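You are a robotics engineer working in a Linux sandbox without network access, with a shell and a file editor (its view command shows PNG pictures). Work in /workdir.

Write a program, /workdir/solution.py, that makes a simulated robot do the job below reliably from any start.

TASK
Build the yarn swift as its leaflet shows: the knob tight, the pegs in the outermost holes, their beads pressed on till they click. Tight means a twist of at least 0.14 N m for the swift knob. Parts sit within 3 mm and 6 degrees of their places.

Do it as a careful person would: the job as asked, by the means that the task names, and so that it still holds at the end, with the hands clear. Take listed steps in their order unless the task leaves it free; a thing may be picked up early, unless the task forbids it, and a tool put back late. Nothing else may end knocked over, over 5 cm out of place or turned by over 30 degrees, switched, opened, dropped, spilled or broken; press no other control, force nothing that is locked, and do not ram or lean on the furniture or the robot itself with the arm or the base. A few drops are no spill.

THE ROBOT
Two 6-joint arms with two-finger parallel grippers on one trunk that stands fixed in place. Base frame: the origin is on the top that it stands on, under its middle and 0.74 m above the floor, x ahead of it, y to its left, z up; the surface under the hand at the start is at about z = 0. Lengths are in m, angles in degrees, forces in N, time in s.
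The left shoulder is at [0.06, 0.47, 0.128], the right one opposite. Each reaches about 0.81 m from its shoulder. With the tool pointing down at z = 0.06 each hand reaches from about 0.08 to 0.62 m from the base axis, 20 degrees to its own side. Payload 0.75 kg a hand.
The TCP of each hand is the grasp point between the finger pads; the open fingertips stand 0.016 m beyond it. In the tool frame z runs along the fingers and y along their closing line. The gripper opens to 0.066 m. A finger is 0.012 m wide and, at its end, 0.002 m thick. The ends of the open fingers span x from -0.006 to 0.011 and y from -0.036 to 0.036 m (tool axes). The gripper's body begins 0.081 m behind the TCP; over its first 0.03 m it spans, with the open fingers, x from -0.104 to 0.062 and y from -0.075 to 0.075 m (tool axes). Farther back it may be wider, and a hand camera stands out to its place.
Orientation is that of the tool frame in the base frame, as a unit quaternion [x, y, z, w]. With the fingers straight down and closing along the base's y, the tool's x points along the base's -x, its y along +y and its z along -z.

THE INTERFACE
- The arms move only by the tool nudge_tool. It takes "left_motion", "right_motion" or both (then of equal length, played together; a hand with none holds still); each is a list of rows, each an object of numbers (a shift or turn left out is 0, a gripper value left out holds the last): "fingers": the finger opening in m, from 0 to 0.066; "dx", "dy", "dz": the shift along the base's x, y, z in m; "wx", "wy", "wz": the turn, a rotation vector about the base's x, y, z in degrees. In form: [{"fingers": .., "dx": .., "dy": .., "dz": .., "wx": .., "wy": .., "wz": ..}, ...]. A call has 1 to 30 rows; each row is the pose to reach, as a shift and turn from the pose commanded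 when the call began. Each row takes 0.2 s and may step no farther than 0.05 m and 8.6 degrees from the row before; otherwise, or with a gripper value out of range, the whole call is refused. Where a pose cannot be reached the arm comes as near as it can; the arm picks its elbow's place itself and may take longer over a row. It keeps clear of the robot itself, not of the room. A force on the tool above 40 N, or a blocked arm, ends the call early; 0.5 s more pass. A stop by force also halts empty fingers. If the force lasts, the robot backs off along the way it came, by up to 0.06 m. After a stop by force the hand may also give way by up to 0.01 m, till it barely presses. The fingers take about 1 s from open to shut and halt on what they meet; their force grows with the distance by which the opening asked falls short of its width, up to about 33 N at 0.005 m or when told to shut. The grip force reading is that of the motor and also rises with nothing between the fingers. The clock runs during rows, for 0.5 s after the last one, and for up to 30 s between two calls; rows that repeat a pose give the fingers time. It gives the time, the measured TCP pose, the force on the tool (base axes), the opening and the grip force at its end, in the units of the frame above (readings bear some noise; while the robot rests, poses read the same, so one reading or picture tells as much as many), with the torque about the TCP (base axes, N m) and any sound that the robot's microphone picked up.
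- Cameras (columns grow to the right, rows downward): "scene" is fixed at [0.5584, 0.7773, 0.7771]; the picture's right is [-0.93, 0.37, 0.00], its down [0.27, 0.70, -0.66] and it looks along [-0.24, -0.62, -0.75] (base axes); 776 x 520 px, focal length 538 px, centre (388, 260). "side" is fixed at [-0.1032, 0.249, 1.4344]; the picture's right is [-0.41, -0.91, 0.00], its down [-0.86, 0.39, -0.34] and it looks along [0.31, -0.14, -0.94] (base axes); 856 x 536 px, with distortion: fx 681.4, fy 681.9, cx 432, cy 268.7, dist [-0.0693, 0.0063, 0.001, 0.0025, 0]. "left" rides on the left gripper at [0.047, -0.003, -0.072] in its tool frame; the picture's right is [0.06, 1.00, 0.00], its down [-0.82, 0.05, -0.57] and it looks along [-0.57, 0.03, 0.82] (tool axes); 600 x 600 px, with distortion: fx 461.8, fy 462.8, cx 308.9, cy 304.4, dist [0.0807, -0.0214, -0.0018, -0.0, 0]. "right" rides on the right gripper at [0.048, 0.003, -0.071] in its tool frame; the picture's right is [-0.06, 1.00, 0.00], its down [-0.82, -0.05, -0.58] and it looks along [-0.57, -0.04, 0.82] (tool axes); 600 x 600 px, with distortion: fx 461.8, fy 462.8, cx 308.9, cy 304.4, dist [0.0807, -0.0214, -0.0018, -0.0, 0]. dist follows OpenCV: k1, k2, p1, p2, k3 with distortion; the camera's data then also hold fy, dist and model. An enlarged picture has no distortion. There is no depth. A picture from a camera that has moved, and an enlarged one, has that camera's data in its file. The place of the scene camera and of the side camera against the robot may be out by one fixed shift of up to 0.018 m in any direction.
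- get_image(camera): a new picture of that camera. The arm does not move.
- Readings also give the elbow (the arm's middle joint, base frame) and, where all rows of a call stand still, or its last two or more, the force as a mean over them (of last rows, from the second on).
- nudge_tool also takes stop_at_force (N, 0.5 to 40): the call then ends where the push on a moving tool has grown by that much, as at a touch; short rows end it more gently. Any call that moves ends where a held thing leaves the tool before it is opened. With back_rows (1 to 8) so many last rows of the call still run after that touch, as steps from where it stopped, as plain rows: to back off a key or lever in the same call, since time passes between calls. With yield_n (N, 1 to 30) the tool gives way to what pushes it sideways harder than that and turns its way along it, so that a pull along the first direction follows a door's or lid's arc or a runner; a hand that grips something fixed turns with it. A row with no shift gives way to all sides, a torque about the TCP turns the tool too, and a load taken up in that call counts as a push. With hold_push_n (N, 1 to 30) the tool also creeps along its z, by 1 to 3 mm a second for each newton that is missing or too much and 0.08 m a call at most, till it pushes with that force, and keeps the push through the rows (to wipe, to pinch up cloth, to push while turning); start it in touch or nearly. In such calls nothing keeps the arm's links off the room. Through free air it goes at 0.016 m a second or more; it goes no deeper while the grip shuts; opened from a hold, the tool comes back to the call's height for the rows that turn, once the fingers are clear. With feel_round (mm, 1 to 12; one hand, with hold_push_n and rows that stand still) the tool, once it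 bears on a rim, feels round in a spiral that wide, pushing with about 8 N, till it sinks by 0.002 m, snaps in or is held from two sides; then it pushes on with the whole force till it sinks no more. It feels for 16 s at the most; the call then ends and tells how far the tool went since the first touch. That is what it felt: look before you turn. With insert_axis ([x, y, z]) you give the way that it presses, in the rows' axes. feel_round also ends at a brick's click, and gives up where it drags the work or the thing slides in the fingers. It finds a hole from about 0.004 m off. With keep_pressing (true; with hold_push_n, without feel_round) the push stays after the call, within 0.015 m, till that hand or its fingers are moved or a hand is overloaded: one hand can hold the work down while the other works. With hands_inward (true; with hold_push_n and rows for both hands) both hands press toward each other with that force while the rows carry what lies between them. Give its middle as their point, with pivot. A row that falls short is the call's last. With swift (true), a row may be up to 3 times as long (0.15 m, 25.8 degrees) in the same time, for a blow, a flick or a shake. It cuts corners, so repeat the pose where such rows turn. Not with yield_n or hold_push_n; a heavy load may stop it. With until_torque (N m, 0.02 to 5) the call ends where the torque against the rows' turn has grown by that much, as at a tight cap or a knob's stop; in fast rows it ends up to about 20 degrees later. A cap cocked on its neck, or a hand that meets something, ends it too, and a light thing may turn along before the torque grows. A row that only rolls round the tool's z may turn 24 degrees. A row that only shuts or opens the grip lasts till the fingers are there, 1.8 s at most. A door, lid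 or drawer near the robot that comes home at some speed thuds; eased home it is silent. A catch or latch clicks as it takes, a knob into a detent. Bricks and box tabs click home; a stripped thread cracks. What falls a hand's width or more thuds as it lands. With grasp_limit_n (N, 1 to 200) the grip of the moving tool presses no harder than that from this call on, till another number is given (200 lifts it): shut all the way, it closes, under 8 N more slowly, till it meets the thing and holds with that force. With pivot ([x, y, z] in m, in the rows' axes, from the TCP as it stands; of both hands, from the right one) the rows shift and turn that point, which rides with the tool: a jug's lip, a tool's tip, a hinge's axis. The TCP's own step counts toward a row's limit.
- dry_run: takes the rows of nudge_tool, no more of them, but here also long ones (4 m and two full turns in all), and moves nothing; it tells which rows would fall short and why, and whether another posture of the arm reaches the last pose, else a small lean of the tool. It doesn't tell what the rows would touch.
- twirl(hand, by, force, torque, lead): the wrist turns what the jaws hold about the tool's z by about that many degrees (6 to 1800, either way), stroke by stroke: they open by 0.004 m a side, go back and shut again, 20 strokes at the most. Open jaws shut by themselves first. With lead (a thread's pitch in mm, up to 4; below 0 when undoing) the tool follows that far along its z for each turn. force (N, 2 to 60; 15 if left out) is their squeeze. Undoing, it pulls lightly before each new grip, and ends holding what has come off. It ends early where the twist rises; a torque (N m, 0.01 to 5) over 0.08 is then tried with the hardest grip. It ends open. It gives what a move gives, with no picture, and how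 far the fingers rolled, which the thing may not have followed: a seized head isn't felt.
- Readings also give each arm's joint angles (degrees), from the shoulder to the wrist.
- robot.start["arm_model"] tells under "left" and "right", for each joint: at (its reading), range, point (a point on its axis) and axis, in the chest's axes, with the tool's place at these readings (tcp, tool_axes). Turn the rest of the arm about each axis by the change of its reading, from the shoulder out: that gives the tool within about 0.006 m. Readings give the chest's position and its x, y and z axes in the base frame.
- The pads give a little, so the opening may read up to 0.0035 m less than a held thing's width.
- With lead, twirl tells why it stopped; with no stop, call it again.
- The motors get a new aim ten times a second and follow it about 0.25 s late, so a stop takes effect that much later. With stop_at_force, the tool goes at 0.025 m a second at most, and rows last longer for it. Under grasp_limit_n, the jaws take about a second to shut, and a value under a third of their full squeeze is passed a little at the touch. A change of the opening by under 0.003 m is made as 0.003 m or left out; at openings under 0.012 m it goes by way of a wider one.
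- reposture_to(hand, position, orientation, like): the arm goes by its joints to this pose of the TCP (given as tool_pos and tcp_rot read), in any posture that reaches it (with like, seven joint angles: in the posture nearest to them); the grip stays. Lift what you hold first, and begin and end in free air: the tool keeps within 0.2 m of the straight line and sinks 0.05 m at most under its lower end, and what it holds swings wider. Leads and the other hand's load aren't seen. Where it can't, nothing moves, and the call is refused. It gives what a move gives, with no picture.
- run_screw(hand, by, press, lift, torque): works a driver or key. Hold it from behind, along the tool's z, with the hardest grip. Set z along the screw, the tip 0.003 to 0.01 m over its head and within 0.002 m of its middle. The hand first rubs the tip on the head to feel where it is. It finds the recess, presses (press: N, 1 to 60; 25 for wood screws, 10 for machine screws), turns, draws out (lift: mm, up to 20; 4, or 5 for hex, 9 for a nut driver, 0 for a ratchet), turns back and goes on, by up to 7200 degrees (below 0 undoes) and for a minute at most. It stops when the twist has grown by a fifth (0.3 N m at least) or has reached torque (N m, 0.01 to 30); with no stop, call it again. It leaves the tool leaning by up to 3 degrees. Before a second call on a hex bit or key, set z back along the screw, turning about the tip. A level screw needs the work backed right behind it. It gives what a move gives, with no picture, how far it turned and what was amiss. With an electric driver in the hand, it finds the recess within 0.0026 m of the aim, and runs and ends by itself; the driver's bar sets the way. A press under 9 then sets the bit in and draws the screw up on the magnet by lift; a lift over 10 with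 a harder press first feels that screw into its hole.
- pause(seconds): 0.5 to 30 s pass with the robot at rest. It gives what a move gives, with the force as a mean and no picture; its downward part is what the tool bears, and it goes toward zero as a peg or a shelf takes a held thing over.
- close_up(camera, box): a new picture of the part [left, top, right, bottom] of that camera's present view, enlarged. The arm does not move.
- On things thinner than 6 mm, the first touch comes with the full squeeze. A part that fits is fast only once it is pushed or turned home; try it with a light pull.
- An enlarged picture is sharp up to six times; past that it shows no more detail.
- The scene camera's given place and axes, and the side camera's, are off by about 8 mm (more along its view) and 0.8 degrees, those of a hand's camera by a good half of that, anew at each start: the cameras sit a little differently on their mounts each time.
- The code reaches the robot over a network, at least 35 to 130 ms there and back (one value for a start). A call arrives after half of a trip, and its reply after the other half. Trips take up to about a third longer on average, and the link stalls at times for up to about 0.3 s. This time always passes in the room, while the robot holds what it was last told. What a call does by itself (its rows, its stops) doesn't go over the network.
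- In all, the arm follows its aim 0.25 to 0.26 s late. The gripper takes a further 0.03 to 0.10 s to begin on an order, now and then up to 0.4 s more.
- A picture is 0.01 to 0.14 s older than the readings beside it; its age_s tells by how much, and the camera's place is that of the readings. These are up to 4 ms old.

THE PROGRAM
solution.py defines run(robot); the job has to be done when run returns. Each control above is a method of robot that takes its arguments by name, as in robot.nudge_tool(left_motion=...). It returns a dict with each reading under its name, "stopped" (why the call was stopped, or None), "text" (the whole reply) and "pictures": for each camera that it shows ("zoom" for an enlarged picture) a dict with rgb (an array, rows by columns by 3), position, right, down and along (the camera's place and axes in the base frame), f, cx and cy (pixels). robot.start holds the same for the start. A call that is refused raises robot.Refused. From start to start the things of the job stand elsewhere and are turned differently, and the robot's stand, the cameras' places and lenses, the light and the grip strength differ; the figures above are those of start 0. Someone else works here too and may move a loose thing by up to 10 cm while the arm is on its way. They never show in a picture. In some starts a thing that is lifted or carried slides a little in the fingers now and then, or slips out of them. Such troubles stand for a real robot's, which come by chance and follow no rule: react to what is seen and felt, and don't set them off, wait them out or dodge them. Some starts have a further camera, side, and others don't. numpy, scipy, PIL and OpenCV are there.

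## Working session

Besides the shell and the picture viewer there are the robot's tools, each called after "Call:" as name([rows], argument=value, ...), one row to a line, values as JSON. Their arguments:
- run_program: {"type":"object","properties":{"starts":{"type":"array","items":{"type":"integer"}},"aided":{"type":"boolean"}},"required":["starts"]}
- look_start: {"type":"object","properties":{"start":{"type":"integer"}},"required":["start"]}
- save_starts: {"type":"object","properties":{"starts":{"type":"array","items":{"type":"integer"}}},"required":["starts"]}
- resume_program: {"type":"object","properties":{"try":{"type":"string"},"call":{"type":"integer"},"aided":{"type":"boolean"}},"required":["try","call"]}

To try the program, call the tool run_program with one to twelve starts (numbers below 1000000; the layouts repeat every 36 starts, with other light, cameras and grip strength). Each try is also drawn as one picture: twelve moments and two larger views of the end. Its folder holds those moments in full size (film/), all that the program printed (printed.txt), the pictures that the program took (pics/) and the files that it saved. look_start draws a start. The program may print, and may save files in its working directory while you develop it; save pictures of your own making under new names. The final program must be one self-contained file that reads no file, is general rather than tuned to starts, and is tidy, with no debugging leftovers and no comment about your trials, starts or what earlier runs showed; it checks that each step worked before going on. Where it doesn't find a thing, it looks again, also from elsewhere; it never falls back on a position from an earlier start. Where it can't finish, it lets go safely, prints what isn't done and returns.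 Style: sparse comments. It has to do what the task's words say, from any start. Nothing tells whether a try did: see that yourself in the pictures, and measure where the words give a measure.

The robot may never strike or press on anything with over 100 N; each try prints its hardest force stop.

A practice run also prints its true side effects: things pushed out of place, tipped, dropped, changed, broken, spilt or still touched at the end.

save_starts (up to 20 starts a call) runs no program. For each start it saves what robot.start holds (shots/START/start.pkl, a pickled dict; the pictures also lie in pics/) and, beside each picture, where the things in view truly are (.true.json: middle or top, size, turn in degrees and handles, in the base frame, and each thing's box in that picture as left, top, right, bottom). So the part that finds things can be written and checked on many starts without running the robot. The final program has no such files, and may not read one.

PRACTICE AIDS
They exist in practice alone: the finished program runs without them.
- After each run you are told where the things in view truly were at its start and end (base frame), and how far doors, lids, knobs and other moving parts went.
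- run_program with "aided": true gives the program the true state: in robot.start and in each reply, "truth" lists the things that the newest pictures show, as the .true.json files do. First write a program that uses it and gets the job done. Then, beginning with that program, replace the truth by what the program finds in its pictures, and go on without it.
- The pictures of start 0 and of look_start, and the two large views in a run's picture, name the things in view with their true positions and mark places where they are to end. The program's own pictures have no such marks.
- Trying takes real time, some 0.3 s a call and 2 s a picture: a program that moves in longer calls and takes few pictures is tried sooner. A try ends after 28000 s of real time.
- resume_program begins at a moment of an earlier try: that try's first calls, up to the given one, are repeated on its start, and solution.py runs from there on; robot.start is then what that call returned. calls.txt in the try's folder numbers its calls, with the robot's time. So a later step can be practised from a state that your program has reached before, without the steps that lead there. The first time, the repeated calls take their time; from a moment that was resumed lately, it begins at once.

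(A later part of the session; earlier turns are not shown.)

```bash
cd /workdir; cat src/e_plan.py
```

```text
Placing = namedtuple('Placing', 'cost p R')
Plan = namedtuple('Plan', 'cost arm p R offset')
NOWHERE = Placing(np.inf, None, None)
ANY_TURN, RISES = range(0, 360, 15), (0, .02, .045)


def opening_for(part):
    return min(part.hold.width + .022, OPEN)


class Scene:
    """What stands where, and how the arms get at it."""
    POLE = np.vstack([ball_ring(.03 * UP, .032, .02), ball_line(.06 * UP, .1 * UP, .037, 3),
                      ball_line(.12 * UP, [-.06, 0, .5], .03, 14)])

    def __init__(self, arms):
        self.arms, self.loose, self.swift = arms, [], []
        self.table, self.fixed, self.helper = None, self.POLE, None

    def other(self, arm):
        return self.arms[1 - self.arms.index(arm)]

    def obstacles(self, arm=None, without=()):
        """Balls around all things, and around the other arm if one is named."""
        held = [a.load for a in self.arms]
        balls = [part.balls() for part in self.loose + self.swift if part not in without and part not in held]
        return np.vstack([self.fixed, *balls, *([self.other(arm).balls()] if arm else [])])

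    def upward(self, arm, q, height):
        p, R = arm.pose(q)
        if height < p[2] + .002:
            return [q]
        inward = unit((arm.shoulder - p) * FLAT)
        tops = p * FLAT + height * UP + np.arange(0, .15, .006)[:, None] * inward
        return arm.line(q, next((top for top in tops if arm.solve(top, R)[2] > arm.LOW[2] + 3), tops[0]))

    def route(self, arm, start, goal, gap):
        """The lowest clear way up, across and down, or None."""
        balls, loaded = self.obstacles(arm), arm.load is not None

        def room(q):
            return min(arm.clearance(q, g, balls, loaded) for g in {gap, arm.gap()})

        def lowest(q):
            return arm.point(arm.offset if loaded else .016 * UP, q)[2]

        for margin in .022, .012:
            for height in np.arange(min(arm.pose(start)[0][2], arm.pose(goal)[0][2]), .37, .015):
                up, down = self.upward(arm, start, height), self.upward(arm, goal, height)
                across = np.linspace(up[-1], down[-1], int(abs(up[-1] - down[-1]).max() / 2.5) + 2)
                if (all(arm.slack(q) > -2 and lowest(q) > .03 and room(q) > margin for q in across) and
                        all(min(map(room, leg)) > min(room(leg[0]) - .002, .003) for leg in (up, down))):
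                    return [leg for leg in (up, list(across), down[::-1]) if len(leg) > 1]
        return None

    def rest_pose(self, arm):
        return arm.solve(arm.shoulder * FLAT + .2 * heading(10 * arm.side) + .3 * UP, tool_axes(10 * arm.side))

    def rests(self, arm):
        return norm(arm.pose()[0] - arm.pose(self.rest_pose(arm))[0]) < .04

    def travel(self, arm, goal, fingers=None):
        other = self.other(arm)
        if other is not self.helper and other.load is None and not self.rests(other):
            self.park(other)
        self.drive(arm, goal, fingers)

    def park(self, arm):
        self.drive(arm, self.rest_pose(arm))

    def drive(self, arm, goal, fingers=None):
        if arm.name in arm.link.adrift:
            arm.sync()
        gap, start = arm.gap() if fingers is None else fingers, arm.joints()
        legs = self.route(arm, start, goal, gap)
        for via in [] if legs else [self.rest_pose(arm) + np.eye(6)[5] * roll for roll in (0, 90, -90)]:
            halves = self.route(arm, start, via, gap), self.route(arm, via, goal, gap)
            if all(halves):
                legs = halves[0] + halves[1]
                break
        if not legs:
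            raise Failed(f'no clear way for the {arm.name} arm')
        arm.follow(legs, fingers=fingers)

    def placing(self, arm, X, offset, R, gap, balls, turns=ANY_TURN, rises=RISES, roll=0):
        """The best of these turns about the vertical for a hand whose point at offset is to be at X."""
        best = NOWHERE
        for angle in turns:
            S = rot_z(angle) @ R
            way = [arm.solve(X - S @ offset + rise * UP, S) for rise in rises]
            slack = min(map(arm.slack, way))
            if slack <= 0:
                continue
            cost = 4 / (slack + 2) + ((way[0][5] - roll) / 130) ** 2 + abs(way[0][3]) / 40
            if cost < best.cost:
                room = min(arm.clearance(q, gap, balls) for q in way)
                cost += (.01 / room) ** 2 if room > .001 else np.inf
                best = min(best, Placing(cost, X - S @ offset, S), key=lambda placing: placing.cost)
        return best

    def plan(self, part, balls, target=None, arms=None, rises=RISES):
        """The best arm and grip to take a part from among the balls and bring it to a target, or None."""
        plans, there = [], self.obstacles(without=[part, *self.swift])
        for arm in arms or self.arms:
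            for pitch in (0,) if part.kind == 'knob' else (0, -10, -20, -30, -40, 15):
                cost = abs(pitch) / 12
                if any(plan.cost < cost for plan in plans):
                    continue
                R, touch = tool_axes(0, pitch), np.array([.002 * (part.kind != 'knob'), 0, part.hold.bite])
                tip = max(R[2] @ (touch - (x, 0, .016)) for x in (-.004, .008))
                offset = touch - R[2] * max(part.hold.height, tip + .0015)
                turns = bearing(part.R[:, 0]) + np.array([0, 180]) if part.is_bar else ANY_TURN
                pick = self.placing(arm, part.p, offset, R, opening_for(part), balls, turns)
                if pick is not NOWHERE and target is not None:
                    cost += self.placing(arm, target, offset, R, opening_for(part), there, rises=rises).cost
                plans.append(Plan(cost + pick.cost, arm, pick.p, pick.R, offset))
        return min((plan for plan in plans if plan.cost < np.inf), key=lambda plan: plan.cost, default=None)

    def viewpoint(self, arm, X, aside=0, pitch=0, distance=.26):
        """Joints from which the camera sees X, about as far away and aside from the arm's plane as asked."""
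        balls, sight = self.obstacles(), rot_y(-20) @ UP
        choices = [(abs(a - aside) / 30 + abs(b - pitch) / 15 + abs(d - distance) / .06, a, b, d)
                   for a in range(-150, 151, 15) for b in range(-40, 21, 10) for d in np.arange(.14, .43, .04)]
        for _, a, b, d in sorted(choices):
            R = tool_axes(bearing(X - arm.shoulder) + a * arm.side, b)
            p = X - R @ (arm.mount[0] + d * sight)
            q = arm.solve(p, R)
            if arm.slack(q) > 3 and (p[2] > .06 and arm.clearance(q, OPEN, balls) > .025 if self.table else
                                     p[2] > .19 and .08 < p[0] < .46):
                return q
        raise Failed('no place to look from')
```

```bash
cd /workdir; sed -n 1,370p src/f_job.py
```

```text
SPINDLE_TOP, SPINDLE_STEP, PIN = .1177, .106, .008
SWEEP, GRIP_ON_ARM, PLAY = .165, .06, np.radians(2.7)
# How far above their seats some parts are let go.
LET_GO = {'column': .013, 'orange arm': .0105, 'knob': .0076}


class Job(Scene):
    # Bearing from the shoulder, distance, height and pitch of the hand for the views over the table.
    OVERVIEWS = (10, .16, .3, 0), (68, .16, .3, 0), (86, .28, .3, -8), (55, .27, .32, -15), (22, .3, .3, -8)
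    FOOT_VIEWS = (-60, -10, .3), (0, -35, .36), (60, -20, .26), (110, 10, .3), (0, 5, .26)

    def __init__(self, robot):
        self.link = Link(robot)
        super().__init__([Arm(self.link, 'right'), Arm(self.link, 'left')])
        self.foot, self.pegs, self.beads, self.clicked = None, {}, {}, set()

    def find(self, kind, parts=None):
        return [part for part in (self.loose if parts is None else parts) if part.kind == kind]

    def cross(self):
        return [part for part in self.swift if part.is_bar or part.kind in ('peg', 'bead')]

    def look(self, arm):
        other = self.other(arm)
        p, R = other.pose()
        screens = [np.array(np.meshgrid(*zip(*box))).reshape(3, -1).T @ R.T + p for box in zip(*hand_boxes(other.gap()))]
        arm.carry()
        return View(arm, self.link.call('get_image', camera=arm.name)['pictures'][arm.name], screens)

    def look_at(self, arm, X, *wishes):
        self.travel(arm, self.viewpoint(arm, X, *wishes), OPEN)
        return self.look(arm)

    def overviews(self, arm):
        views = []
        for angle, distance, height, pitch in self.OVERVIEWS:
            p = arm.shoulder * FLAT + distance * heading(angle * arm.side) + height * UP
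            self.travel(arm, arm.solve(p, tool_axes(angle * arm.side, pitch)), OPEN)
            views.append(self.look(arm))
        return views

    def survey(self):
        """Calibrates both arms on the foot, then maps the table and finds the parts."""
        views, sightings, waiting = [], [], []
        for arm in self.arms:
            views += self.overviews(arm)
            sightings += [(view, spot_foot(view)) for view in views[-len(self.OVERVIEWS):]]
            waiting.append(arm)
            while waiting and any(foot for _, foot in sightings):
                arm = waiting.pop()
                for wishes in self.FOOT_VIEWS:
                    middle = np.median([foot.p for _, foot in sightings if foot], axis=0) * FLAT
                    views.append(self.look_at(arm, middle, *wishes))
                    sightings.append((views[-1], spot_foot(views[-1])))
        if waiting:
            raise Failed('the foot was not found')
        self.foot = calibrate_roughly(self.arms, [(view, foot) for view, foot in sightings if foot])
        calibrate(self.arms, views, [self.foot], (5, 3, 2))
        self.table = Table(views)
        self.swift, self.loose = [self.foot], detect(views, KIT, self.table, [self.foot])
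        calibrate(self.arms, views, self.swift + self.loose, (4, 3, 2, 2))
        self.fixed = np.vstack([self.POLE, self.table.balls(self.swift + self.loose)])
        for arm in self.arms:
            arm.table_colour = np.median([view.table for view in views if view.arm is arm], axis=0)

    def confirm(self, view, part):
        """Whether the view shows the part about where it was; updates its place."""
        others, was = self.loose + self.swift, (part.p, part.R)
        if part.kind == 'peg':
            score = fit([view], [part], [.002, .002, 0, 0, 0, 0], others, reaches=(9, 6, 4, 3, 2)) - .2
        else:
            relocate([view], [part], .009, others)
            score = merit([view], part, others)
        trace('confirm', part, score=score)
        if score < .3:
            part.p, part.R = was
        return score >= .3

    def search(self, part):
        """Finds a part that is not where it was, looking from farther and farther off."""
        arms = [arm for arm in self.arms if arm is not self.helper and arm.load is None]
        arms.sort(key=lambda arm: norm(arm.shoulder - part.p))
        known, views = [other for other in self.loose + self.swift if other is not part], []
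        for aside in 0, 60, -60, None, None:
            if aside is None:
                views += self.overviews(arms.pop(0)) if arms else []
            else:
                views.append(self.look_at(arms[0], part.p * FLAT, aside, 0, .36))
            for found in detect(views, {part.kind: 1}, self.table, known):
                if found.score > .4:
                    part.p, part.R = found.p, found.R
                    trace('found', part, score=found.score)
                    return
        raise Failed(f'the {part.kind} was not found')

    def pick(self, part, make_plan):
        """Takes a part from the table, as planned anew whenever it turns out to lie elsewhere."""
        for _ in range(5):
            plan, planned = make_plan(), (part.p, part.R)
            if not plan:
                raise Failed(f'the {part.kind} is out of reach')
            arm = plan.arm
            self.travel(arm, arm.solve(plan.p + .045 * UP, plan.R), opening_for(part))
            if not self.confirm(self.look(arm), part):
                self.search(part)
            elif norm(part.p - planned[0]) < .005:
                break
        else:
            raise Failed(f'the {part.kind} keeps moving')
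        R = part.R @ planned[1].T @ plan.R
        arm.move(part.p + .004 * UP - R @ plan.offset, R)
        arm.settle(plan.offset, part.p, .001)
        trace('over', part, arm=arm, miss=arm.point(plan.offset) - part.p, plan=plan)
        if not -.006 < arm.grip(0) - part.hold.width < .002:
            raise Failed(f'the {part.kind} was not gripped')
        arm.take(part)
        if part is not self.foot:
            self.check_load(self.look(arm))
        return arm

    def check_load(self, view):
        """Measures how the load lies in the fingers now."""
        arm, part = view.arm, view.arm.load
        if not arm.holds():
            raise Failed(f'the {part.kind} has slipped out')
        met = fit_load(view, part)
        arm.take(part)
        trace('load', part, arm=arm, met=met)
        if met < .7 * part.shape.plain:
            raise Failed(f'the {part.kind} is not seen in the fingers')

    def release(self, arm, rise):
        part = arm.load
        arm.grip(min(part.hold.width + .014, OPEN))
        arm.load = None
        arm.rise(rise)

    def upright(self, arm, axis=UP):
        """Tool axes, near the present ones, that set the load along an axis."""
        R = arm.pose()[1]
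        return align(R @ arm.load_axes[:, 2], axis) @ R

    def put_down(self, arm, spot):
        part = arm.load
        placing = self.placing(arm, spot, arm.offset, self.upright(arm), opening_for(part), self.obstacles(arm))
        if placing is NOWHERE:
            raise Failed(f'no room to put the {part.kind} down')
        self.travel(arm, arm.solve(placing.p + .03 * UP, placing.R))
        self.check_load(self.look(arm))
        R = self.upright(arm)
        spot = spot + UP * max((R @ (arm.offset - .016 * UP))[2] + .001, 0)
        arm.move(spot + .003 * UP - R @ arm.offset, R)
        arm.settle(arm.offset, spot - .001 * UP, .003)
        arm.carry()
        part.p, part.R = part.p * FLAT, rot_z(bearing(part.R[:, 0]))
        self.release(arm, .045)
        if not self.confirm(self.look(arm), part):
            self.search(part)

    def choose_site(self):
        """Where the foot should stand: in reach of both hands, with room for the cross to turn."""
        start, sites = self.foot.p, self.foot.p + grid(.26, .01)
        small = [part for part in self.loose if not part.is_bar and part.kind != 'peg']
        first_peg = min(self.find('peg'), key=lambda peg: norm(peg.p - start * FLAT), default=None)
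        balls = self.obstacles(without=[first_peg, *small, *self.swift])
        balls = balls[norm(balls[:, :2] - start[:2]) < .5]
        low, high = balls[balls[:, 2] < .03], balls[abs(balls[:, 2] - .1) < .025 + balls[:, 3]]

        def way(X):
            return segment_distance(X * FLAT, start, sites[:, None])

        sliding = (way(low[:, :3]) - low[:, 3]).min(1) - .065
        turning = (cdist(sites[:, :2], high[:, :2]) - high[:, 3]).min(1) - SWEEP
        reach = {arm: norm((sites - arm.shoulder) * FLAT) for arm in self.arms}
        bars = np.mean([part.p for part in self.loose if part.is_bar], axis=0)
        helper = min(self.arms, key=lambda arm: norm(arm.shoulder - bars))
        cost = (2 * norm(sites - start) + .3 * (norm(sites - start) > 0)
                + 1000 * np.maximum(min(sliding[len(sites) // 2], .012) - sliding, 0)
                + 300 * np.maximum(.014 - turning, 0) + 15 * np.maximum(.04 - turning, 0)
                + 200 * np.maximum(reach[helper] - .535, 0) + 200 * np.maximum(reach[self.other(helper)] - .61, 0)
                + 10 * np.maximum(np.maximum(*reach.values()) - .52, 0) + .5 * (np.maximum(*reach.values()) > .54)
                + .3 * (way(np.array([part.p for part in small])) < .095).sum(1))
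        return sites[cost.argmin()]

    def builders(self, part, site):
        """The arms that may mount a part; pegs and beads need the other one to steady the cross."""
        near = [arm for arm in self.arms if norm((arm.shoulder - site) * FLAT) < .552]
        return near if part.kind == 'knob' else self.arms if part.kind in SEATS else [self.other(arm) for arm in near]

    def plan_mount(self, part, site, balls):
        if part.kind not in SEATS:
            return self.plan(part, balls, None, self.builders(part, site))
        return self.plan(part, balls, site + SPINDLE_TOP * UP, self.builders(part, site), (0, .022, SEATS[part.kind] - SPINDLE_TOP))

    def handy(self, part, site, stand_in=None):
        """Whether a part is out of the foot's way and can be taken when its turn comes."""
        if norm(site - self.foot.p) > .005 and segment_distance(part.p, self.foot.p, site) < .075 + part.shape.radius:
            return False
        levels = {'column': [], 'ring': [], 'bead': np.arange(.09, .19, .016)}.get(part.kind, [.09])
        if len(levels) and norm(part.p - site) < SWEEP:
            return False
        gone = [other for other in self.loose if list(KIT).index(other.kind) < list(KIT).index(part.kind)]
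        balls = np.vstack([self.obstacles(without=[part, stand_in, *gone, *self.swift]), Part('foot', site).balls(),
                           *[ball_ring(site + z * UP, SWEEP - .005, .012) for z in levels]])
        plan = self.plan_mount(part, site, balls)
        return plan is not None and plan.cost < (4 if stand_in else 9)

    def free_spots(self, part, site):
        """Bare places on the table, off the foot's way, with the roomy ones near the part first."""
        cells = self.table.cells[::4, ::4].reshape(-1, 3)
        cells = cells[self.table.at(self.table.room, cells) > .07]
        balls = self.obstacles(without=[part])
        balls = balls[balls[:, 2] < .1]
        room = (cdist(cells[:, :2], balls[:, :2]) - balls[:, 3]).min(1)
        reach = np.min([abs(norm((cells - arm.shoulder) * FLAT) - .35) for arm in self.builders(part, site)], axis=0)
        cost = norm(cells - part.p) + 3 * np.maximum(reach - .12, 0) + 6 * np.maximum(.07 - room, 0)
        free = (room > .04) & (segment_distance(cells, self.foot.p, site) > .11)
        return cells[free][np.argsort(cost[free])]

    def spot_for(self, part, site, arms):
        """A handy spot to which one of these arms can bring a part, or else one where the other hand can take over."""
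        def within(arms, spot):
            return any(norm((spot - arm.shoulder) * FLAT) < (.55 if part.kind == 'knob' else .66) for arm in arms)

        def can_bring(spot):
            return arms[0].load is part or self.plan(part, balls, spot, arms)

        balls = self.obstacles(without=[part])
        spots = [spot for spot in self.free_spots(part, site) if within(arms, spot)]
        outer = [spot for spot in spots if norm(spot - site) > SWEEP + .06 and within(self.builders(part, site), spot)]
        for spot in outer[:40]:
            if self.handy(Part(part.kind, spot, rot_z(bearing(part.R[:, 0]))), site, part) and can_bring(spot):
                return spot
        taker = [self.other(arms[0])]
        for spot in [spot for spot in spots if len(arms) == 1 and within(taker, spot)][:40]:
            if can_bring(spot) and self.plan(Part(part.kind, spot), balls, None, taker):
                return spot
        raise Failed(f'no spot for the {part.kind}')

    def clear_away(self, part, site):
        def plan(target, arms):
            return self.plan(part, self.obstacles(without=[part]), target, arms)

        reaching = [arm for arm in self.arms if plan(None, [arm])]
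        if not reaching:
            raise Failed(f'the {part.kind} is out of reach')
        spot = self.spot_for(part, site, reaching)
        trace('away', part, spot=spot)
        arm = self.pick(part, lambda: plan(spot, self.arms))
        arm.rise(.02)
        self.put_down(arm, spot)

    def slide_foot(self, site):
        foot, was = self.foot, self.foot.p.copy()
        arm = self.pick(foot, lambda: self.plan(foot, self.obstacles(without=[foot]), site, rises=(0, .04, .09)))
        if norm(foot.p - was) < .01:
            p, R = arm.pose()
            for _ in range(3):
                miss = (site - arm.point(arm.offset)) * FLAT
                if norm(miss) > .004:
                    p = p + miss
                    arm.move(p, R, .008)
            arm.relax()
            arm.carry()
            foot.p, foot.R = foot.p * FLAT, np.eye(3)
        self.release(arm, .095)
        if not self.confirm(self.look_at(arm, foot.p), foot):
            self.search(foot)

    def make_room(self):
        """Clears the place where the swift is to stand, and slides the foot there."""
        site = self.choose_site()
        for _ in range(14):
            trace('site', self.foot, site=site)
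            movable = [part for part in self.loose if not part.is_bar and part.kind != 'peg']
            awkward = next((part for part in movable if not self.handy(part, site)), None)
            if awkward:
                self.clear_away(awkward, site)
            elif norm(site - self.foot.p) > .005:
                self.slide_foot(site)
                site = self.choose_site()
                site = site if norm(site - self.foot.p) > .015 else self.foot.p
            else:
                return

    def hub(self):
        return self.foot.p + (SEATS['teal arm'] + Bar.height / 2) * UP

    def cross_yaw(self):
        return bearing(self.find('teal arm', self.swift)[0].R[:, 0])

    def spin(self, parts, angle):
        for part in parts:
            part.shift(self.hub(), np.r_[0, 0, 0, 0, 0, angle])

    def track(self, view, shift=0, swing=0):
        """Updates where the swift stands and how its cross is turned and tipped; tells how well it fits."""
        cross, others = self.cross(), self.loose + self.swift
        post = [part for part in self.swift if part not in cross]
        if shift:
            relocate([view], post, shift, others)
        met = fit([view], post, [.0015, .0015, 0, 0, 0, 0], others)
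        if cross:
            bars = [part for part in cross if part.is_bar]
            back = self.hub() - bars[0].world(Bar.height / 2 * UP)
            for part in cross:
                part.p = part.p + back
            angles, scores = np.arange(-swing, swing + .1, 1.5), []
            for angle in angles:
                self.spin(bars, angle)
                scores.append(sum(view.match(bar, np.zeros((1, 3)))[0] for bar in bars) - abs(angle) / 1000)
                self.spin(bars, -angle)
            self.spin(cross, angles[np.argmax(scores)])
            met = fit([view], cross, [.0005, .0005, .0004, 1.5, 1.5, 2], others, self.hub(), reaches=(12, 8, 5, 3, 2))
        trace('track', self.foot, met=met, cross=cross)
        return met

    def sight(self, arm, seat):
        """Measures the load and the swift in one picture; returns the place where the load belongs."""
        view = self.look(arm)
        self.check_load(view)
        if self.track(view, 0, 3) < .5 and self.track(view, .012, 12) < .5:
            raise Failed('the swift is not where it was')
        return seat(view)

    def aim(self, arm, place, depth):
        """Brings the load just over the mouth that lies depth above its place; returns that mouth and the tool axes."""
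        X, R = place.world(depth * UP), self.upright(arm, place.R[:, 2])
        if place.kind == 'orange arm':
            R = rot_z(wrap(bearing(place.R[:, 0]) - bearing(R @ arm.load_axes[:, 0]), 180)) @ R
        arm.move(X + .006 * UP - R @ arm.offset, R, .007)
        arm.settle(arm.offset, X + .004 * UP, .0006, .002)
        trace('aim', arm.load, arm=arm, miss=arm.point(arm.offset) - X, X=X)
        return X, R

    def insert(self, arm, seat, depth, short, tries):
        """Feels the load into a mouth that lies depth above its seat, then slides it to that short of the seat."""
        load = arm.load
        for _ in range(4):
            place = self.sight(arm, seat)
            if load.kind != 'peg' and (arm.slid() > .012 or tilt_of(load.R) > 14):
                break
            X, R = self.aim(arm, place, depth)
            if load.kind == 'bead':
                # Rubbing would roll it in the fingers. The picture is least sure along the tool's x.
                entered = arm.peck(arm.offset, X) or any(
                    arm.peck(arm.offset, self.aim(arm, Part('bead', place.p + aside * R[:, 0], place.R), depth)[0])
                    for aside in (.001, -.001))
            else:
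                entered = arm.rub(arm.offset, X, tries)
            trace('in' if entered else 'out', load, arm=arm, miss=arm.point(arm.offset) - X, x=R[:2, 0] / 100)
            if entered:
                self.lower(arm, place.world(short * UP), R, tries)
                place = self.sight(arm, seat)
                miss = place.local(load.p) - short * UP
                trace('down', load, miss=miss)
                if max(norm(miss[:2]), miss[2]) < .0035:
                    return place
            arm.move(X + .026 * UP - R @ arm.offset, R, .007)
        raise Failed(f'the {load.kind} would not go on')

    def lower(self, arm, X, R, tries):
        """Slides the engaged load down to X, working it free where it catches."""
        caught = 0
        while arm.point(arm.offset)[2] > X[2] + .0025 and caught < tries // 2:
            P = arm.point(arm.offset)
            z = max(X[2] - .003, P[2] - (.035 if P[2] < SPINDLE_STEP - .004 else .016))
            arm.move(X * FLAT + z * UP - R @ arm.offset, R, .008)
            P = arm.point(arm.offset)
```

```bash
cd /workdir; sed -n 370,710p src/f_job.py
```

```text
            P = arm.point(arm.offset)
            trace('lower', arm.load, arm=arm, miss=P - X)
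            if P[2] < max(z + .005, X[2] + .0025):
                continue
            caught += 1
            arm.relax()
            if arm.load.kind == 'orange arm' and caught % 2 == 0:
                arm.press(.006)
                for angle in 3, -6, 9, -6:
                    arm.roll(angle, 2)
            else:
                arm.rub(arm.offset, X * FLAT + P[2] * UP, 4)

    def shows(self, view, part):
        """Whether the view shows a part of the swift in its place."""
        guess, others = copy(part), [other for other in self.loose + self.swift if other is not part]
        lean = 1.5 * (part.kind == 'peg')
        met = fit([view], [guess], [.001, .001, .001, lean, lean, part.is_bar], others, reaches=(10, 7, 4, 2.5, 2))
        trace('seated', guess, met=met, d=guess.p - part.p)
        return met > part.shape.plain and abs(guess.p - part.p)[2] < .0035

    def leave(self, arm, place, rise):
        """Lets go of the load, and counts it as mounted if it is then seen in its place."""
        part = arm.load
        arm.relax()
        self.release(arm, rise)
        part.p, part.R = place.p, place.R
        self.loose.remove(part)
        self.swift.append(part)
        view = self.look(arm)
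        self.track(view, .006, 6)
        if not self.shows(view, part):
            self.unmount(part)
            raise Failed(f'the {part.kind} is not in its place')

    def unmount(self, part):
        self.swift.remove(part)
        self.loose.append(part)
        self.beads = {end: bead for end, bead in self.beads.items() if bead is not part}

    def bar_yaws(self, bar):
        """Directions in which to lay a bar on the spindle."""
        if bar.kind == 'orange arm':
            return self.cross_yaw() + np.array([90, 270])
        high, second = self.obstacles(without=self.swift), self.find('orange arm')[0].balls()
        high = high[abs(high[:, 2] - .09) < .01 + high[:, 3]]

        def room(balls, yaw):
            half = SWEEP * heading(yaw)
            return max((segment_distance(balls[:, :3] * FLAT, self.foot.p - half, self.foot.p + half) - balls[:, 3]).min() - .014, .001)

        best = min(range(0, 180, 5), key=lambda yaw: 1 / min(room(high, yaw), room(high, yaw + 90)) + 1 / room(second, yaw))
        return best + np.array([0, 180])

    def stack(self, kind):
        """Puts a part over the spindle."""
        part = self.find(kind)[0]
        arm = self.pick(part, lambda: self.plan_mount(part, self.foot.p, self.obstacles(without=[part])))
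        arm.rise(.02)
        R = self.upright(arm)
        turns = self.bar_yaws(part) - bearing(R @ arm.load_axes[:, 0]) if part.is_bar else ANY_TURN
        yaw = 0

        def seat(_):
            return Part(kind, self.foot.p + SEATS[kind] * UP, rot_z(self.cross_yaw() + 90 if kind == 'orange arm' else yaw))

        placing = self.placing(arm, self.foot.p + SPINDLE_TOP * UP, arm.offset, R, opening_for(part), self.obstacles(arm, self.swift),
                               turns, (0, .022, SEATS[kind] - SPINDLE_TOP), -160 * (kind == 'knob'))
        if placing is NOWHERE:
            raise Failed(f'no room to mount the {kind}')
        self.travel(arm, arm.solve(placing.p + .022 * UP, placing.R))
        yaw = bearing(placing.R @ arm.load_axes[:, 0])
        depth = SPINDLE_TOP - SEATS[kind] - Bar.height / 2 * (kind == 'orange arm')
        place = self.insert(arm, seat, depth, LET_GO.get(kind, 0), 8)
        if kind == 'knob':
            self.start_thread(arm)
            place.p = place.p + .006 * UP
        self.leave(arm, place, max(.135 - arm.pose()[0][2], 0) + .025)

    def start_thread(self, arm):
        """Gives the knob its first turn, and tries it with a light pull."""
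        arm.press(.004)
        if arm.roll(162 - arm.command[5], 14, until_torque=.12):
            raise Failed('the knob is cocked')
        arm.relax()
        height = arm.pose()[0][2]
        arm.press(-.007)
        trace('pull', arm.load, arm=arm, rose=arm.pose()[0] - height * UP)
        if arm.pose()[0][2] > height + .0035:
            raise Failed('the knob has not taken the thread')

    def screw(self):
        """Turns the knob home, stroke by stroke."""
        knob = self.find('knob', self.swift)[0]
        arm = min(self.arms, key=lambda arm: norm(arm.pose()[0] - knob.p) if norm(arm.pose()[0] - knob.p) < .1
                  else norm(arm.shoulder - knob.p))
        offset, idle = UP * (knob.hold.height + knob.hold.bite), []
        q = arm.solve(knob.p + offset + .02 * UP, tool_axes(bearing(knob.p - arm.shoulder)))
        self.travel(arm, np.r_[q[:5], -160], .05)
        for _ in range(12):
            view = self.look(arm)
            if self.track(view, .009, 6) < .5:
                raise Failed('the swift is not where it was')
            met = fit([view], [knob], [0, 0, .001, 0, 0, 0])
            trace('knob', knob, met=met, arm=arm)
            R = align(arm.pose()[1][:, 2], -UP) @ arm.pose()[1]
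            arm.move(knob.p + offset, R)
            arm.settle(offset, knob.p, .0006, .002)
            if abs(arm.grip(0) - knob.hold.width) > .005:
                raise Failed('the knob was not gripped')
            stopped = arm.roll(162 - arm.command[5], 14, until_torque=.12)
            trace('stroke', knob, arm=arm, stopped=stopped)
            if stopped:
                break
            idle.append(arm.read('wrist_torque')[2])
            knob.p = knob.p - .001 * UP
            arm.grip(.05)
            arm.roll(-160 - arm.command[5])
        else:
            raise Failed('the knob does not get tight')
        twist = 0
        for _ in range(6):
            if twist < .2:
                arm.roll(2, 1)
                twist = arm.read('wrist_torque')[2] - np.median(idle or [.15])
                trace('tight', knob, arm=arm)
        arm.relax()
        arm.grip(.05)
        arm.rise(.04)
        knob.p = self.foot.p + SEATS['knob'] * UP
        view = self.look(arm)
        self.track(view, .012, 12)
        if twist < .2 or not self.shows(view, knob):
            raise Failed('the knob is not tight')

    def straddle(self, angle):
        """The pose of a hand over the arm of the cross that points that way."""
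        return self.hub() + GRIP_ON_ARM * heading(angle) + .012 * UP, tool_axes(angle + 180)

    def steady(self, helper, ends):
        """Turns one of these ends of the cross to the other hand and holds it there; returns that end."""
        wanted = bearing(self.other(helper).shoulder - helper.shoulder)
        self.track(self.look_at(helper, self.hub(), 0, -10, .26), .009, 45)
        while True:
            def remaining(end):
                return ((wanted - self.cross_yaw() - 90 * end) * helper.side + 35) % 360 - 35

            end = min(ends, key=remaining)
            later = max(int((remaining(end) - 10) // 90), 0)
            grasped = 90 * (end + 2 + later * helper.side)
            p, R = self.straddle(self.cross_yaw() + grasped)
            self.travel(helper, helper.solve(p + .04 * UP, R), .044)
            self.track(self.look(helper), 0, 6)
            start = self.cross_yaw() + grasped
            angle = wrap(wanted + 180 - start)
            helper.move(*self.straddle(start))
            arc = [helper.solve(*self.straddle(a)) for a in start + np.linspace(0, angle, 20)]
            helper.follow([[helper.joints(), *arc]], .008)
            self.spin(self.cross(), angle)
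            if not later:
                break
            helper.rise(.04)
        self.helper = helper
        if abs(helper.grip(0) - Bar.width) > .004:
            raise Failed('the cross was not gripped')
        # Lifting this arm takes up the play, so that the far end does not give way.
        tipped = self.find('teal arm', self.swift)[0].R[:, 2] @ heading(wanted)
        height = helper.pose()[0][2] + (GRIP_ON_ARM + .028) * (PLAY - tipped)
        for lift in np.arange(.003, .0091, .0015):
            if helper.pose()[0][2] < height - .0005:
                helper.press(-lift, 2)
        helper.relax()
        trace('lifted', arm=helper, short=height * UP - helper.pose()[0] * UP, tipped=np.degrees(tipped))
        self.track(self.look(helper), 0, 6)
        return end

    def let_go_of_cross(self):
        helper = self.helper
        try:
            self.park(self.other(helper))
        finally:
            self.helper = None
            helper.relax()
            helper.grip(.044)
            helper.rise(.045)

    def hole(self, end):
        bar = self.find('orange arm' if end % 2 else 'teal arm', self.swift)[0]
        outward = np.sign(bar.R[:, 0] @ heading(self.cross_yaw() + 90 * end))
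        return Part('peg', bar.world(np.array([outward * Bar.HOLES[-1], 0, .0048])), bar.R)

    def tip(self, end, view=None):
        peg = self.pegs[end]
        if view:
            met = fit([view], [peg], [.0004, .0004, .0003, 1.2, 1.2, 0], self.loose + self.swift)
            trace('peg', peg, met=met)
        return Part('bead', peg.world((peg.shape.height - PIN) * UP), peg.R)

    def bring_over(self, arm, place, depth):
        rim = [part for part in self.swift if part.is_bar or norm((part.p - place.p) * FLAT) < .02]
        placing = self.placing(arm, place.world(depth * UP), arm.offset, self.upright(arm, place.R[:, 2]), opening_for(place),
                               self.obstacles(arm, rim), rises=(0, .028, -depth))
        if placing is NOWHERE:
            raise Failed(f'no room to mount the {place.kind}')
        self.travel(arm, arm.solve(placing.p + .028 * UP, placing.R))

    def fetch(self, kind):
        """Takes the nearest part of a kind that can be taken, and waits with it out of the way."""
        def plan(part):
            return self.plan_mount(part, self.foot.p, self.obstacles(without=[part]))

        for arm in self.arms:
            if arm.load:
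                self.park(arm)
                return arm, arm.load
        parts = sorted(self.find(kind), key=lambda part: norm(part.p - self.foot.p))
        part = next((part for part in parts if plan(part)), parts[0])
        arm = self.pick(part, lambda: plan(part))
        arm.rise(.025, .008)
        self.park(arm)
        return arm, part

    def set_peg(self):
        arm, peg = self.fetch('peg')
        end = self.steady(self.other(arm), set(range(4)) - set(self.pegs))
        self.bring_over(arm, self.hole(end), .011)
        self.leave(arm, self.insert(arm, lambda _: self.hole(end), .011, 0, 3), .06)
        self.pegs[end] = peg
        self.let_go_of_cross()

    def set_bead(self):
        waiting = set(self.beads) - self.clicked
        if waiting:
            arm = self.builders(self.beads[min(waiting)], self.foot.p)[0]
            end = self.steady(self.other(arm), waiting)
        else:
            arm, bead = self.fetch('bead')
            end = self.steady(self.other(arm), set(self.pegs) - set(self.beads))
            self.bring_over(arm, self.tip(end), PIN)
            self.link.sounds = ''
            self.leave(arm, self.insert(arm, lambda view: self.tip(end, view), PIN, .002, 0), .03)
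            self.beads[end] = bead
        self.click(arm, end)
        self.let_go_of_cross()

    def click(self, arm, end):
        """Presses a bead home with the fingertips, while the other hand weighs on the cross."""
        bead, tips = self.beads[end], np.array([.002, 0, .016 + Bead.height])
        R = align(arm.pose()[1][:, 2], -UP) @ arm.pose()[1]
        if norm(arm.pose()[0] - bead.p) > .08:
            R = self.placing(arm, bead.p, tips, R, OPEN, self.obstacles(arm, [bead])).R
            self.travel(arm, arm.solve(bead.p + .012 * UP - R @ tips, R))
            self.track(self.look(arm), .006, 6)
        arm.move(bead.p + .006 * UP - R @ tips, R, fingers=.008)
        arm.settle(tips, bead.p + .005 * UP, .001, .002)
        self.helper.press(.004)
        for depth in np.arange(.009, .034, .004):
            if 'snap' in self.link.sounds or arm.point(tips)[2] < bead.p[2] - .016:
                break
            arm.press(depth)
            trace('press', bead, arm=arm, miss=arm.point(tips) - bead.p, heard=self.link.sounds.strip(), Fh=self.helper.read('wrist_force'))
        arm.move(bead.p + .012 * UP - R @ tips, R, .007)
        self.helper.relax()
        arm.grip(.04)
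        view = self.look(arm)
        self.track(view, .006, 6)
        place = self.tip(end, view)
        bead.p, bead.R = place.p, place.R
        if not self.shows(view, bead):
            self.unmount(bead)
            raise Failed('the bead has come off')
        if 'snap' not in self.link.sounds:
            raise Failed('the bead did not click')
        self.clicked.add(end)

    def recover(self):
        """Brings the hands clear, finds the swift again and sets down what is held, apart from a peg."""
        for arm in sorted(self.arms, key=lambda arm: arm is self.helper):
            p = arm.pose()[0]
            arm.carry()
            arm.relax()
            if arm is self.helper:
                self.let_go_of_cross()
                continue
            if arm.load in self.swift or not arm.holds():
                arm.load = None
                arm.grip(min(arm.gap() + .014, OPEN))
            over_spindle = norm((p - self.foot.p) * FLAT) < .04
            arm.rise(max(.17 * over_spindle - p[2], .04 * (p[2] < .22)))
        self.find_swift()
        for arm in self.arms:
            if arm.holds() and arm.load.kind != 'peg':
                fit_load(self.look(arm), arm.load)
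                arm.take(arm.load)
                self.put_down(arm, self.spot_for(arm.load, self.foot.p, [arm]))
            elif not arm.holds():
                arm.load = None

    def find_swift(self):
        arm = min(self.arms, key=lambda arm: (arm.load is not None, norm(arm.shoulder - self.foot.p)))
        if self.other(arm).load:
            self.park(self.other(arm))
        if self.track(self.look_at(arm, self.hub(), 0, -10, .3), .02, 90) < .5:
            was = self.foot.p
            self.search(self.foot)
            for part in self.swift[1:]:
                part.p = part.p + self.foot.p - was
            self.track(self.look_at(arm, self.hub(), 0, -10, .3), .009, 90)

    def attempt(self, step, *arguments):
        for tries in range(6):
            try:
                if tries:
                    self.recover()
                return step(*arguments)
            except Failed as failure:
                trace('FAILED ' + str(failure)[:150])
                reason = failure
        raise reason

    def build(self):
        self.survey()
        self.attempt(self.make_room)
        for kind in SEATS:
            self.attempt(self.stack, kind)
        for step in [self.screw] + [self.set_peg] * 4 + [self.set_bead] * 4:
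            self.attempt(step)
        for arm in self.arms:
            self.park(arm)


def run(robot):
    Job(robot).build()
```

```bash
cd /workdir; cat dev/dbg.py dev/build.py dev/ed.py dev/rs.py dev/h2.py dev/bt.py; ls runs | tail -20; ls dev
```

```text
# ---------------- debug tail ----------------
import pickle, time, traceback, sys
np.set_printoptions(precision=4, suppress=True, linewidth=200)
LOG, TR = [], []
KIND={'swift foot':'foot','turned column':'column','bearing ring':'ring','brass collar':'collar','teal swift arm':'teal arm','orange swift arm':'orange arm','swift peg':'peg','swift knob':'knob','peg bead':'bead'}
def _strip(r):
    d = {k: v for k, v in r.items() if k not in ('pictures', 'text')}
    d['pictures'] = {c: {k: v for k, v in p.items() if k != 'rgb'} for c, p in r.get('pictures', {}).items()}
    return d
JOB = [None]
_init = Job.__init__
def _i(s, r):
    _init(s, r); JOB[0] = s
Job.__init__ = _i
def _state(j):
    a = lambda x: None if x is None else np.array(x)
    P = j.swift + j.loose; ix = lambda p: P.index(p) if p in P else None
    return dict(parts=[(p.kind, a(p.p), a(p.R)) for p in P], nswift=len(j.swift), pegs={k: ix(v) for k, v in j.pegs.items()}, beads={k: ix(v) for k, v in j.beads.items()},
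                helper=j.helper and j.helper.name, arms={m.name: (a(m.errors), a(m.command), ix(m.load), a(m.offset), a(m.load_axes), a(m.table_colour), m.mount) for m in j.arms})
class Spy:
    def __init__(s, robot):
        s.r = robot; s.start = robot.start; s.Refused = robot.Refused; s.truth = robot.start.get('truth'); s.n = 0; s.clock = 0
        LOG.append(('start', {}, _strip(robot.start), ''))
    def __getattr__(s, name):
        def f(**kw):
            fr = sys._getframe(1); st = []
            while fr and len(st) < 12:
                st.append(fr.f_code.co_name); fr = fr.f_back
            r = getattr(s.r, name)(**kw); s.n += 1; s.clock = r.get('clock', s.clock)
            if 'truth' in r: s.truth = r['truth']
            d = _strip(r); d['n'] = s.n; d['stack'] = st
            if d['pictures'] and JOB[0]: d['state'] = _state(JOB[0])
            if r.get('stopped') or r.get('heard'): TR.append('%d %s %s %s' % (s.n, st[2:6], r.get('heard') or '', (r.get('stopped') or '')[:100]))
            LOG.append((name, kw, d, '')); return r
        return f
def _f(v):
    if isinstance(v, np.ndarray): return str((v * 1000).round(1).tolist()).replace(' ', '')
    if isinstance(v, float): return '%.2f' % v
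    return str(v)[:60]
def trace(what, part=None, **k):
    o = ['%d %.0fs %s' % (SPY.n, SPY.clock, what)]
    if part is not None:
        o.append('%s %s' % (part.kind, _f(part.p)))
        T = [t for t in SPY.truth or [] if KIND.get(t['name']) == part.kind]
        if T and what in ('confirm', 'gripped', 'load', 'seated', 'found', 'knob', 'track', 'peg'):
            c = part.world(UP * (part.shape.height / 2)); t = min(T, key=lambda t: norm(t['centre'] - c))
            o.append('err%s tilt%d/%.1f' % (_f(c - t['centre']), t['tilt'], tilt_of(part.R)))
    a = k.pop('arm', None)
    if a:
        o.append('%s g%.1f F%s' % (a.name[0], a.read('finger_gap') * 1000, str(a.read('wrist_force')).replace(' ', '')))
        if what in ('stroke', 'tight'): o.append('T%.2f q6 %.1f %s' % (a.read('wrist_torque')[2], a.joints()[5], _f(a.pose()[0])))
        if what in ('gripped', 'load'): o.append('off' + _f(a.offset))
    if 'plan' in k: p = k.pop('plan'); o.append('cost%.1f pitch%.0f' % (p.cost, 180 - tilt_of(p.R)))
    if 'cross' in k:
        c = k.pop('cross')
        if c:
            t = [t for t in SPY.truth or [] if KIND.get(t['name']) == 'teal arm']
            o.append('yaw%.1f tilt%.1f' % (bearing(c[0].R[:, 0]), tilt_of(c[0].R)) + (' (%d,%d)' % (t[0]['yaw'], t[0]['tilt']) if t else ''))
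    if 'view' in k:
        v, j = k.pop('view'), k.pop('job'); c = copy(part); oth = [p for p in j.loose + j.swift if p is not part]
        m = fit([v], [c], [.0005, .0005, .002, 0, 0, 0], oth); o.append('met%.2f d%s match%.2f' % (m, _f(c.p - part.p), v.match(c, np.zeros((1, 3)), oth)[0]))
    TR.append(' '.join(o + ['%s=%s' % (n, _f(v)) for n, v in k.items()]))
_run = run
def run(robot):
    global SPY
    SPY = Spy(robot); t = time.process_time()
    try: _run(SPY)
    except Exception:
        e = traceback.format_exc(); TR.append(e); print(' '.join(l.split()[-1] for l in e.split('\n') if ', line' in l), e.strip().split('\n')[-1][:200])
    finally:
        j = JOB[0]; pickle.dump(LOG, open('log.pkl', 'wb')); open('trace.txt', 'w').write('\n'.join(TR) + '\n')
        if j and j.table: pickle.dump((j.table.__dict__, j.fixed, _state(j)), open('end.pkl', 'wb'))
        print('cpu %.0f s, %d calls, %d mounted' % (time.process_time() - t, SPY.n, len(j.swift) if j else 0), [' '.join(l.split()[:1] + l.split()[3:])[:48] for l in TR if 'FAILED' in l][:8])
import glob,sys,re
s=''.join(open(f).read().rstrip('\n')+'\n\n' for f in sorted(glob.glob('/workdir/src/*.py'))).rstrip('\n')+'\n'
s=re.sub(r'\n\n+(?=(class|def|@lru_cache|[A-Z_]+ = ))',lambda m:m.group(0) if m.group(0).count('\n')<=3 else '\n\n\n',s)
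if 'final' in sys.argv: s=''.join(l for l in s.splitlines(True) if not l.strip().startswith('trace('))
else: s+=open('/workdir/dev/dbg.py').read()+''.join(open(f).read() for f in sys.argv[1:])
open('/workdir/solution.py','w').write(s);compile(s,'s','exec');print(len(s.splitlines()),'lines')
A,B,C,D,E,F=['/workdir/src/'+n for n in ('a_arm.py','b_shapes.py','c_view.py','d_find.py','e_plan.py','f_job.py')]
def sub(f,a,b,n=1):
    s=open(f).read();assert s.count(a)>=1,(f,a);open(f,'w').write(s.replace(a,b,n))
def method(f,name,text,indent='    '):
    """replace (or with empty text delete) a whole def"""
    import re
    s=open(f).read();m=re.search(r'^%sdef %s\(.*?(?=^%s(def |@|class )|^\S|\Z)'%(indent,name,indent),s,re.S|re.M) if indent else re.search(r'^def %s\(.*?\n(?=^\S|\Z)'%name,s,re.S|re.M)
    assert m,name
    tail=m.group(0)[len(m.group(0).rstrip('\n')):]
    open(f,'w').write(s[:m.start()]+(text.strip('\n')+tail if text else '')+s[m.end():])
from off import *
import off
off.trace=lambda *a,**k:None
def R_(name): return sorted(glob.glob('/workdir/runs/%s_start%s'%tuple(name.split(':'))))[0]
_L={}
def log(run):
    if run not in _L: _L[run]=readlog(run)
    return _L[run]
def setstate(J,st):
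    P=[Part(*p) for p in st['parts']];J.swift,J.loose=P[:st['nswift']],P[st['nswift']:];J.foot=P[0] if P else None
    J.pegs={k:P[i] for k,i in st['pegs'].items()};J.beads={k:P[i] for k,i in st['beads'].items()}
    for a in J.arms:
        a.errors,a.command,l,a.offset,a.load_axes,a.table_colour,a.mount=st['arms'][a.name];a.load=None if l is None else P[l]
        if st['helper']==a.name:J.helper=a
def restore(run,n):
    """Job at the picture of call n (or the last one before it), and that view."""
    L=log(run)
    class Rb: start=L[0][2]
    J=Job(Rb);e=[l for l in L[1:n+1] if l[2]['pictures']][-1];d=e[2]
    J.link.readings=[l[2] for l in L[:d['n']+1] if 'left_tool_pos' in l[2]][-1];setstate(J,d['state'])
    if os.path.exists(run+'/end.pkl'):
        t,J.fixed,_=pickle.load(open(run+'/end.pkl','rb'));J.table=Table.__new__(Table);J.table.__dict__=t
    J.link.call=lambda name,**k:{'pictures':{k['camera']:picture(d)}}
    v=J.look([a for a in J.arms if a.name==e[1]['camera']][0]);v.truth=d.get('truth');v.n=d['n'];return J,v
if __name__=='__main__':
    ims=[];lab=[];size=450;raw=False
    for a in sys.argv[1:]:
        if ':' in a: run=R_(a)
        elif a=='raw': raw=True
        elif a[0]=='s': size=int(a[1:])
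        else:
            J,v=restore(run,int(a));ims.append(v.rgb[:,:,::-1] if raw else draw(v,J.swift+J.loose));lab.append('%s %d %s'%(run[-11:],v.n,v.arm.name))
    mosaic(ims,'/workdir/view/m.png',min(len(ims),1800//size),size,size,lab)
from rs import *
import copy
def tr(v,part):
    c=part.world(UP*part.shape.height/2);t=min([t for t in v.truth if KIND.get(t['name'])==part.kind],key=lambda t:norm(t['centre']-c));return t
kinds=sys.argv[1].split(',')
for name in sys.argv[2:]:
    run=R_(name);prev=None
    for l in log(run)[1:]:
        d=l[2]
        if d['pictures'] and 'state' in d:
            J,v=restore(run,d['n']);part=v.arm.load
            if part is None or (part.kind.split()[0] not in kinds and kinds!=['all']): continue
            if prev and prev[0]==part.kind and 'pick' not in d['stack']: v.arm.offset,v.arm.load_axes=prev[1:];v.arm.carry()
            t=tr(v,part);m=J.check_load(v);a=part;prev=(part.kind,v.arm.offset,v.arm.load_axes)
            print('%s %3d %-6s T%2d | %.2f t%4.1f %s'%(name,d['n'],part.kind[:6],t['tilt'],m,tilt_of(a.R),' '.join('%4.1f'%x for x in (a.world(UP*a.shape.height/2)-t['centre'])*1000)),(v.arm.offset*1000).round(1))
import sys,re,glob,json
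for name in sys.argv[1:]:
    f=glob.glob('/workdir/runs/%s_start%s/trace.txt'%tuple(name.split(':')))[0];o='';on=False;last=None
    for l in open(f):
        g=lambda p:(re.search(p,l) or [0,''])[1]
        n=l.split()[0] if l.strip() else ''
        if ' load bead' in l and json.loads(g(r'bead (\[.*?\])'))[2]>150: o+='\n%s bead%s t%s'%(n,g(r'err(\[.*?\])'),g(r'tilt(\d+)'));on=True
        elif not on: continue
        elif ' peg peg' in l: o+=' peg%s t%s'%(g(r'err(\[.*?\])'),g(r'tilt(\S+)'))
        elif ' aim bead' in l: o+=' |'
        elif ' peck' in l: o+=' '+g(r'miss=\[(.*?)\]')
        elif ' in bead' in l or ' out bead' in l: o+=' '+l.split()[2].upper()+g(r' x=(\S+)')
        elif ' down bead' in l: o+=' down'+g(r'miss=(\S+)')
        elif ' seated bead' in l: o+=' seated%s'%g(r'met=(\S+)')
        elif ' press bead' in l: o+=' P%s%s'%(g(r'F\[.*?,.*?,(.*?)\]'),g(r'heard=(\w*)'))
        elif 'FAILED' in l: o+=' '+l.strip()[-30:]
    print(name,o)
028_start1
028_start23
028_start3
029_start1
029_start23
029_start3
030_start1
030_start10
030_start23
030_start3
031_start1
031_start3
032_start1
032_start10
032_start23
032_start3
033_start1
034_start1
034_start10
034_start3
a1.py
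a2.py
a3.py
base0.py
bt.py
build.py
c1.py
c2.py
c3.py
c4.py
colours.pkl
core0.py
dbg.py
e1.py
e10.py
e11.py
e12.py
e13.py
e14.py
e15.py
e2.py
e3.py
e4.py
e5.py
e6.py
e6lib.py
e7.py
e8.py
e9.py
ed.py
g1.py
g2.py
h1.py
h2.py
j1.py
k1.py
kin.py
layouts.py
lg.py
lg2.py
lg3.py
mk.py
mos.py
off.py
p1.py
plotlay.py
rs.py
s1.py
t1.py
t2.py
t3.py
t4.py
t5.py
t6.py
tags.py
v1.py
v2.py
v3.py
v4.py
v5.py
v6.py
v7.py
vis0.py
x1.py
```

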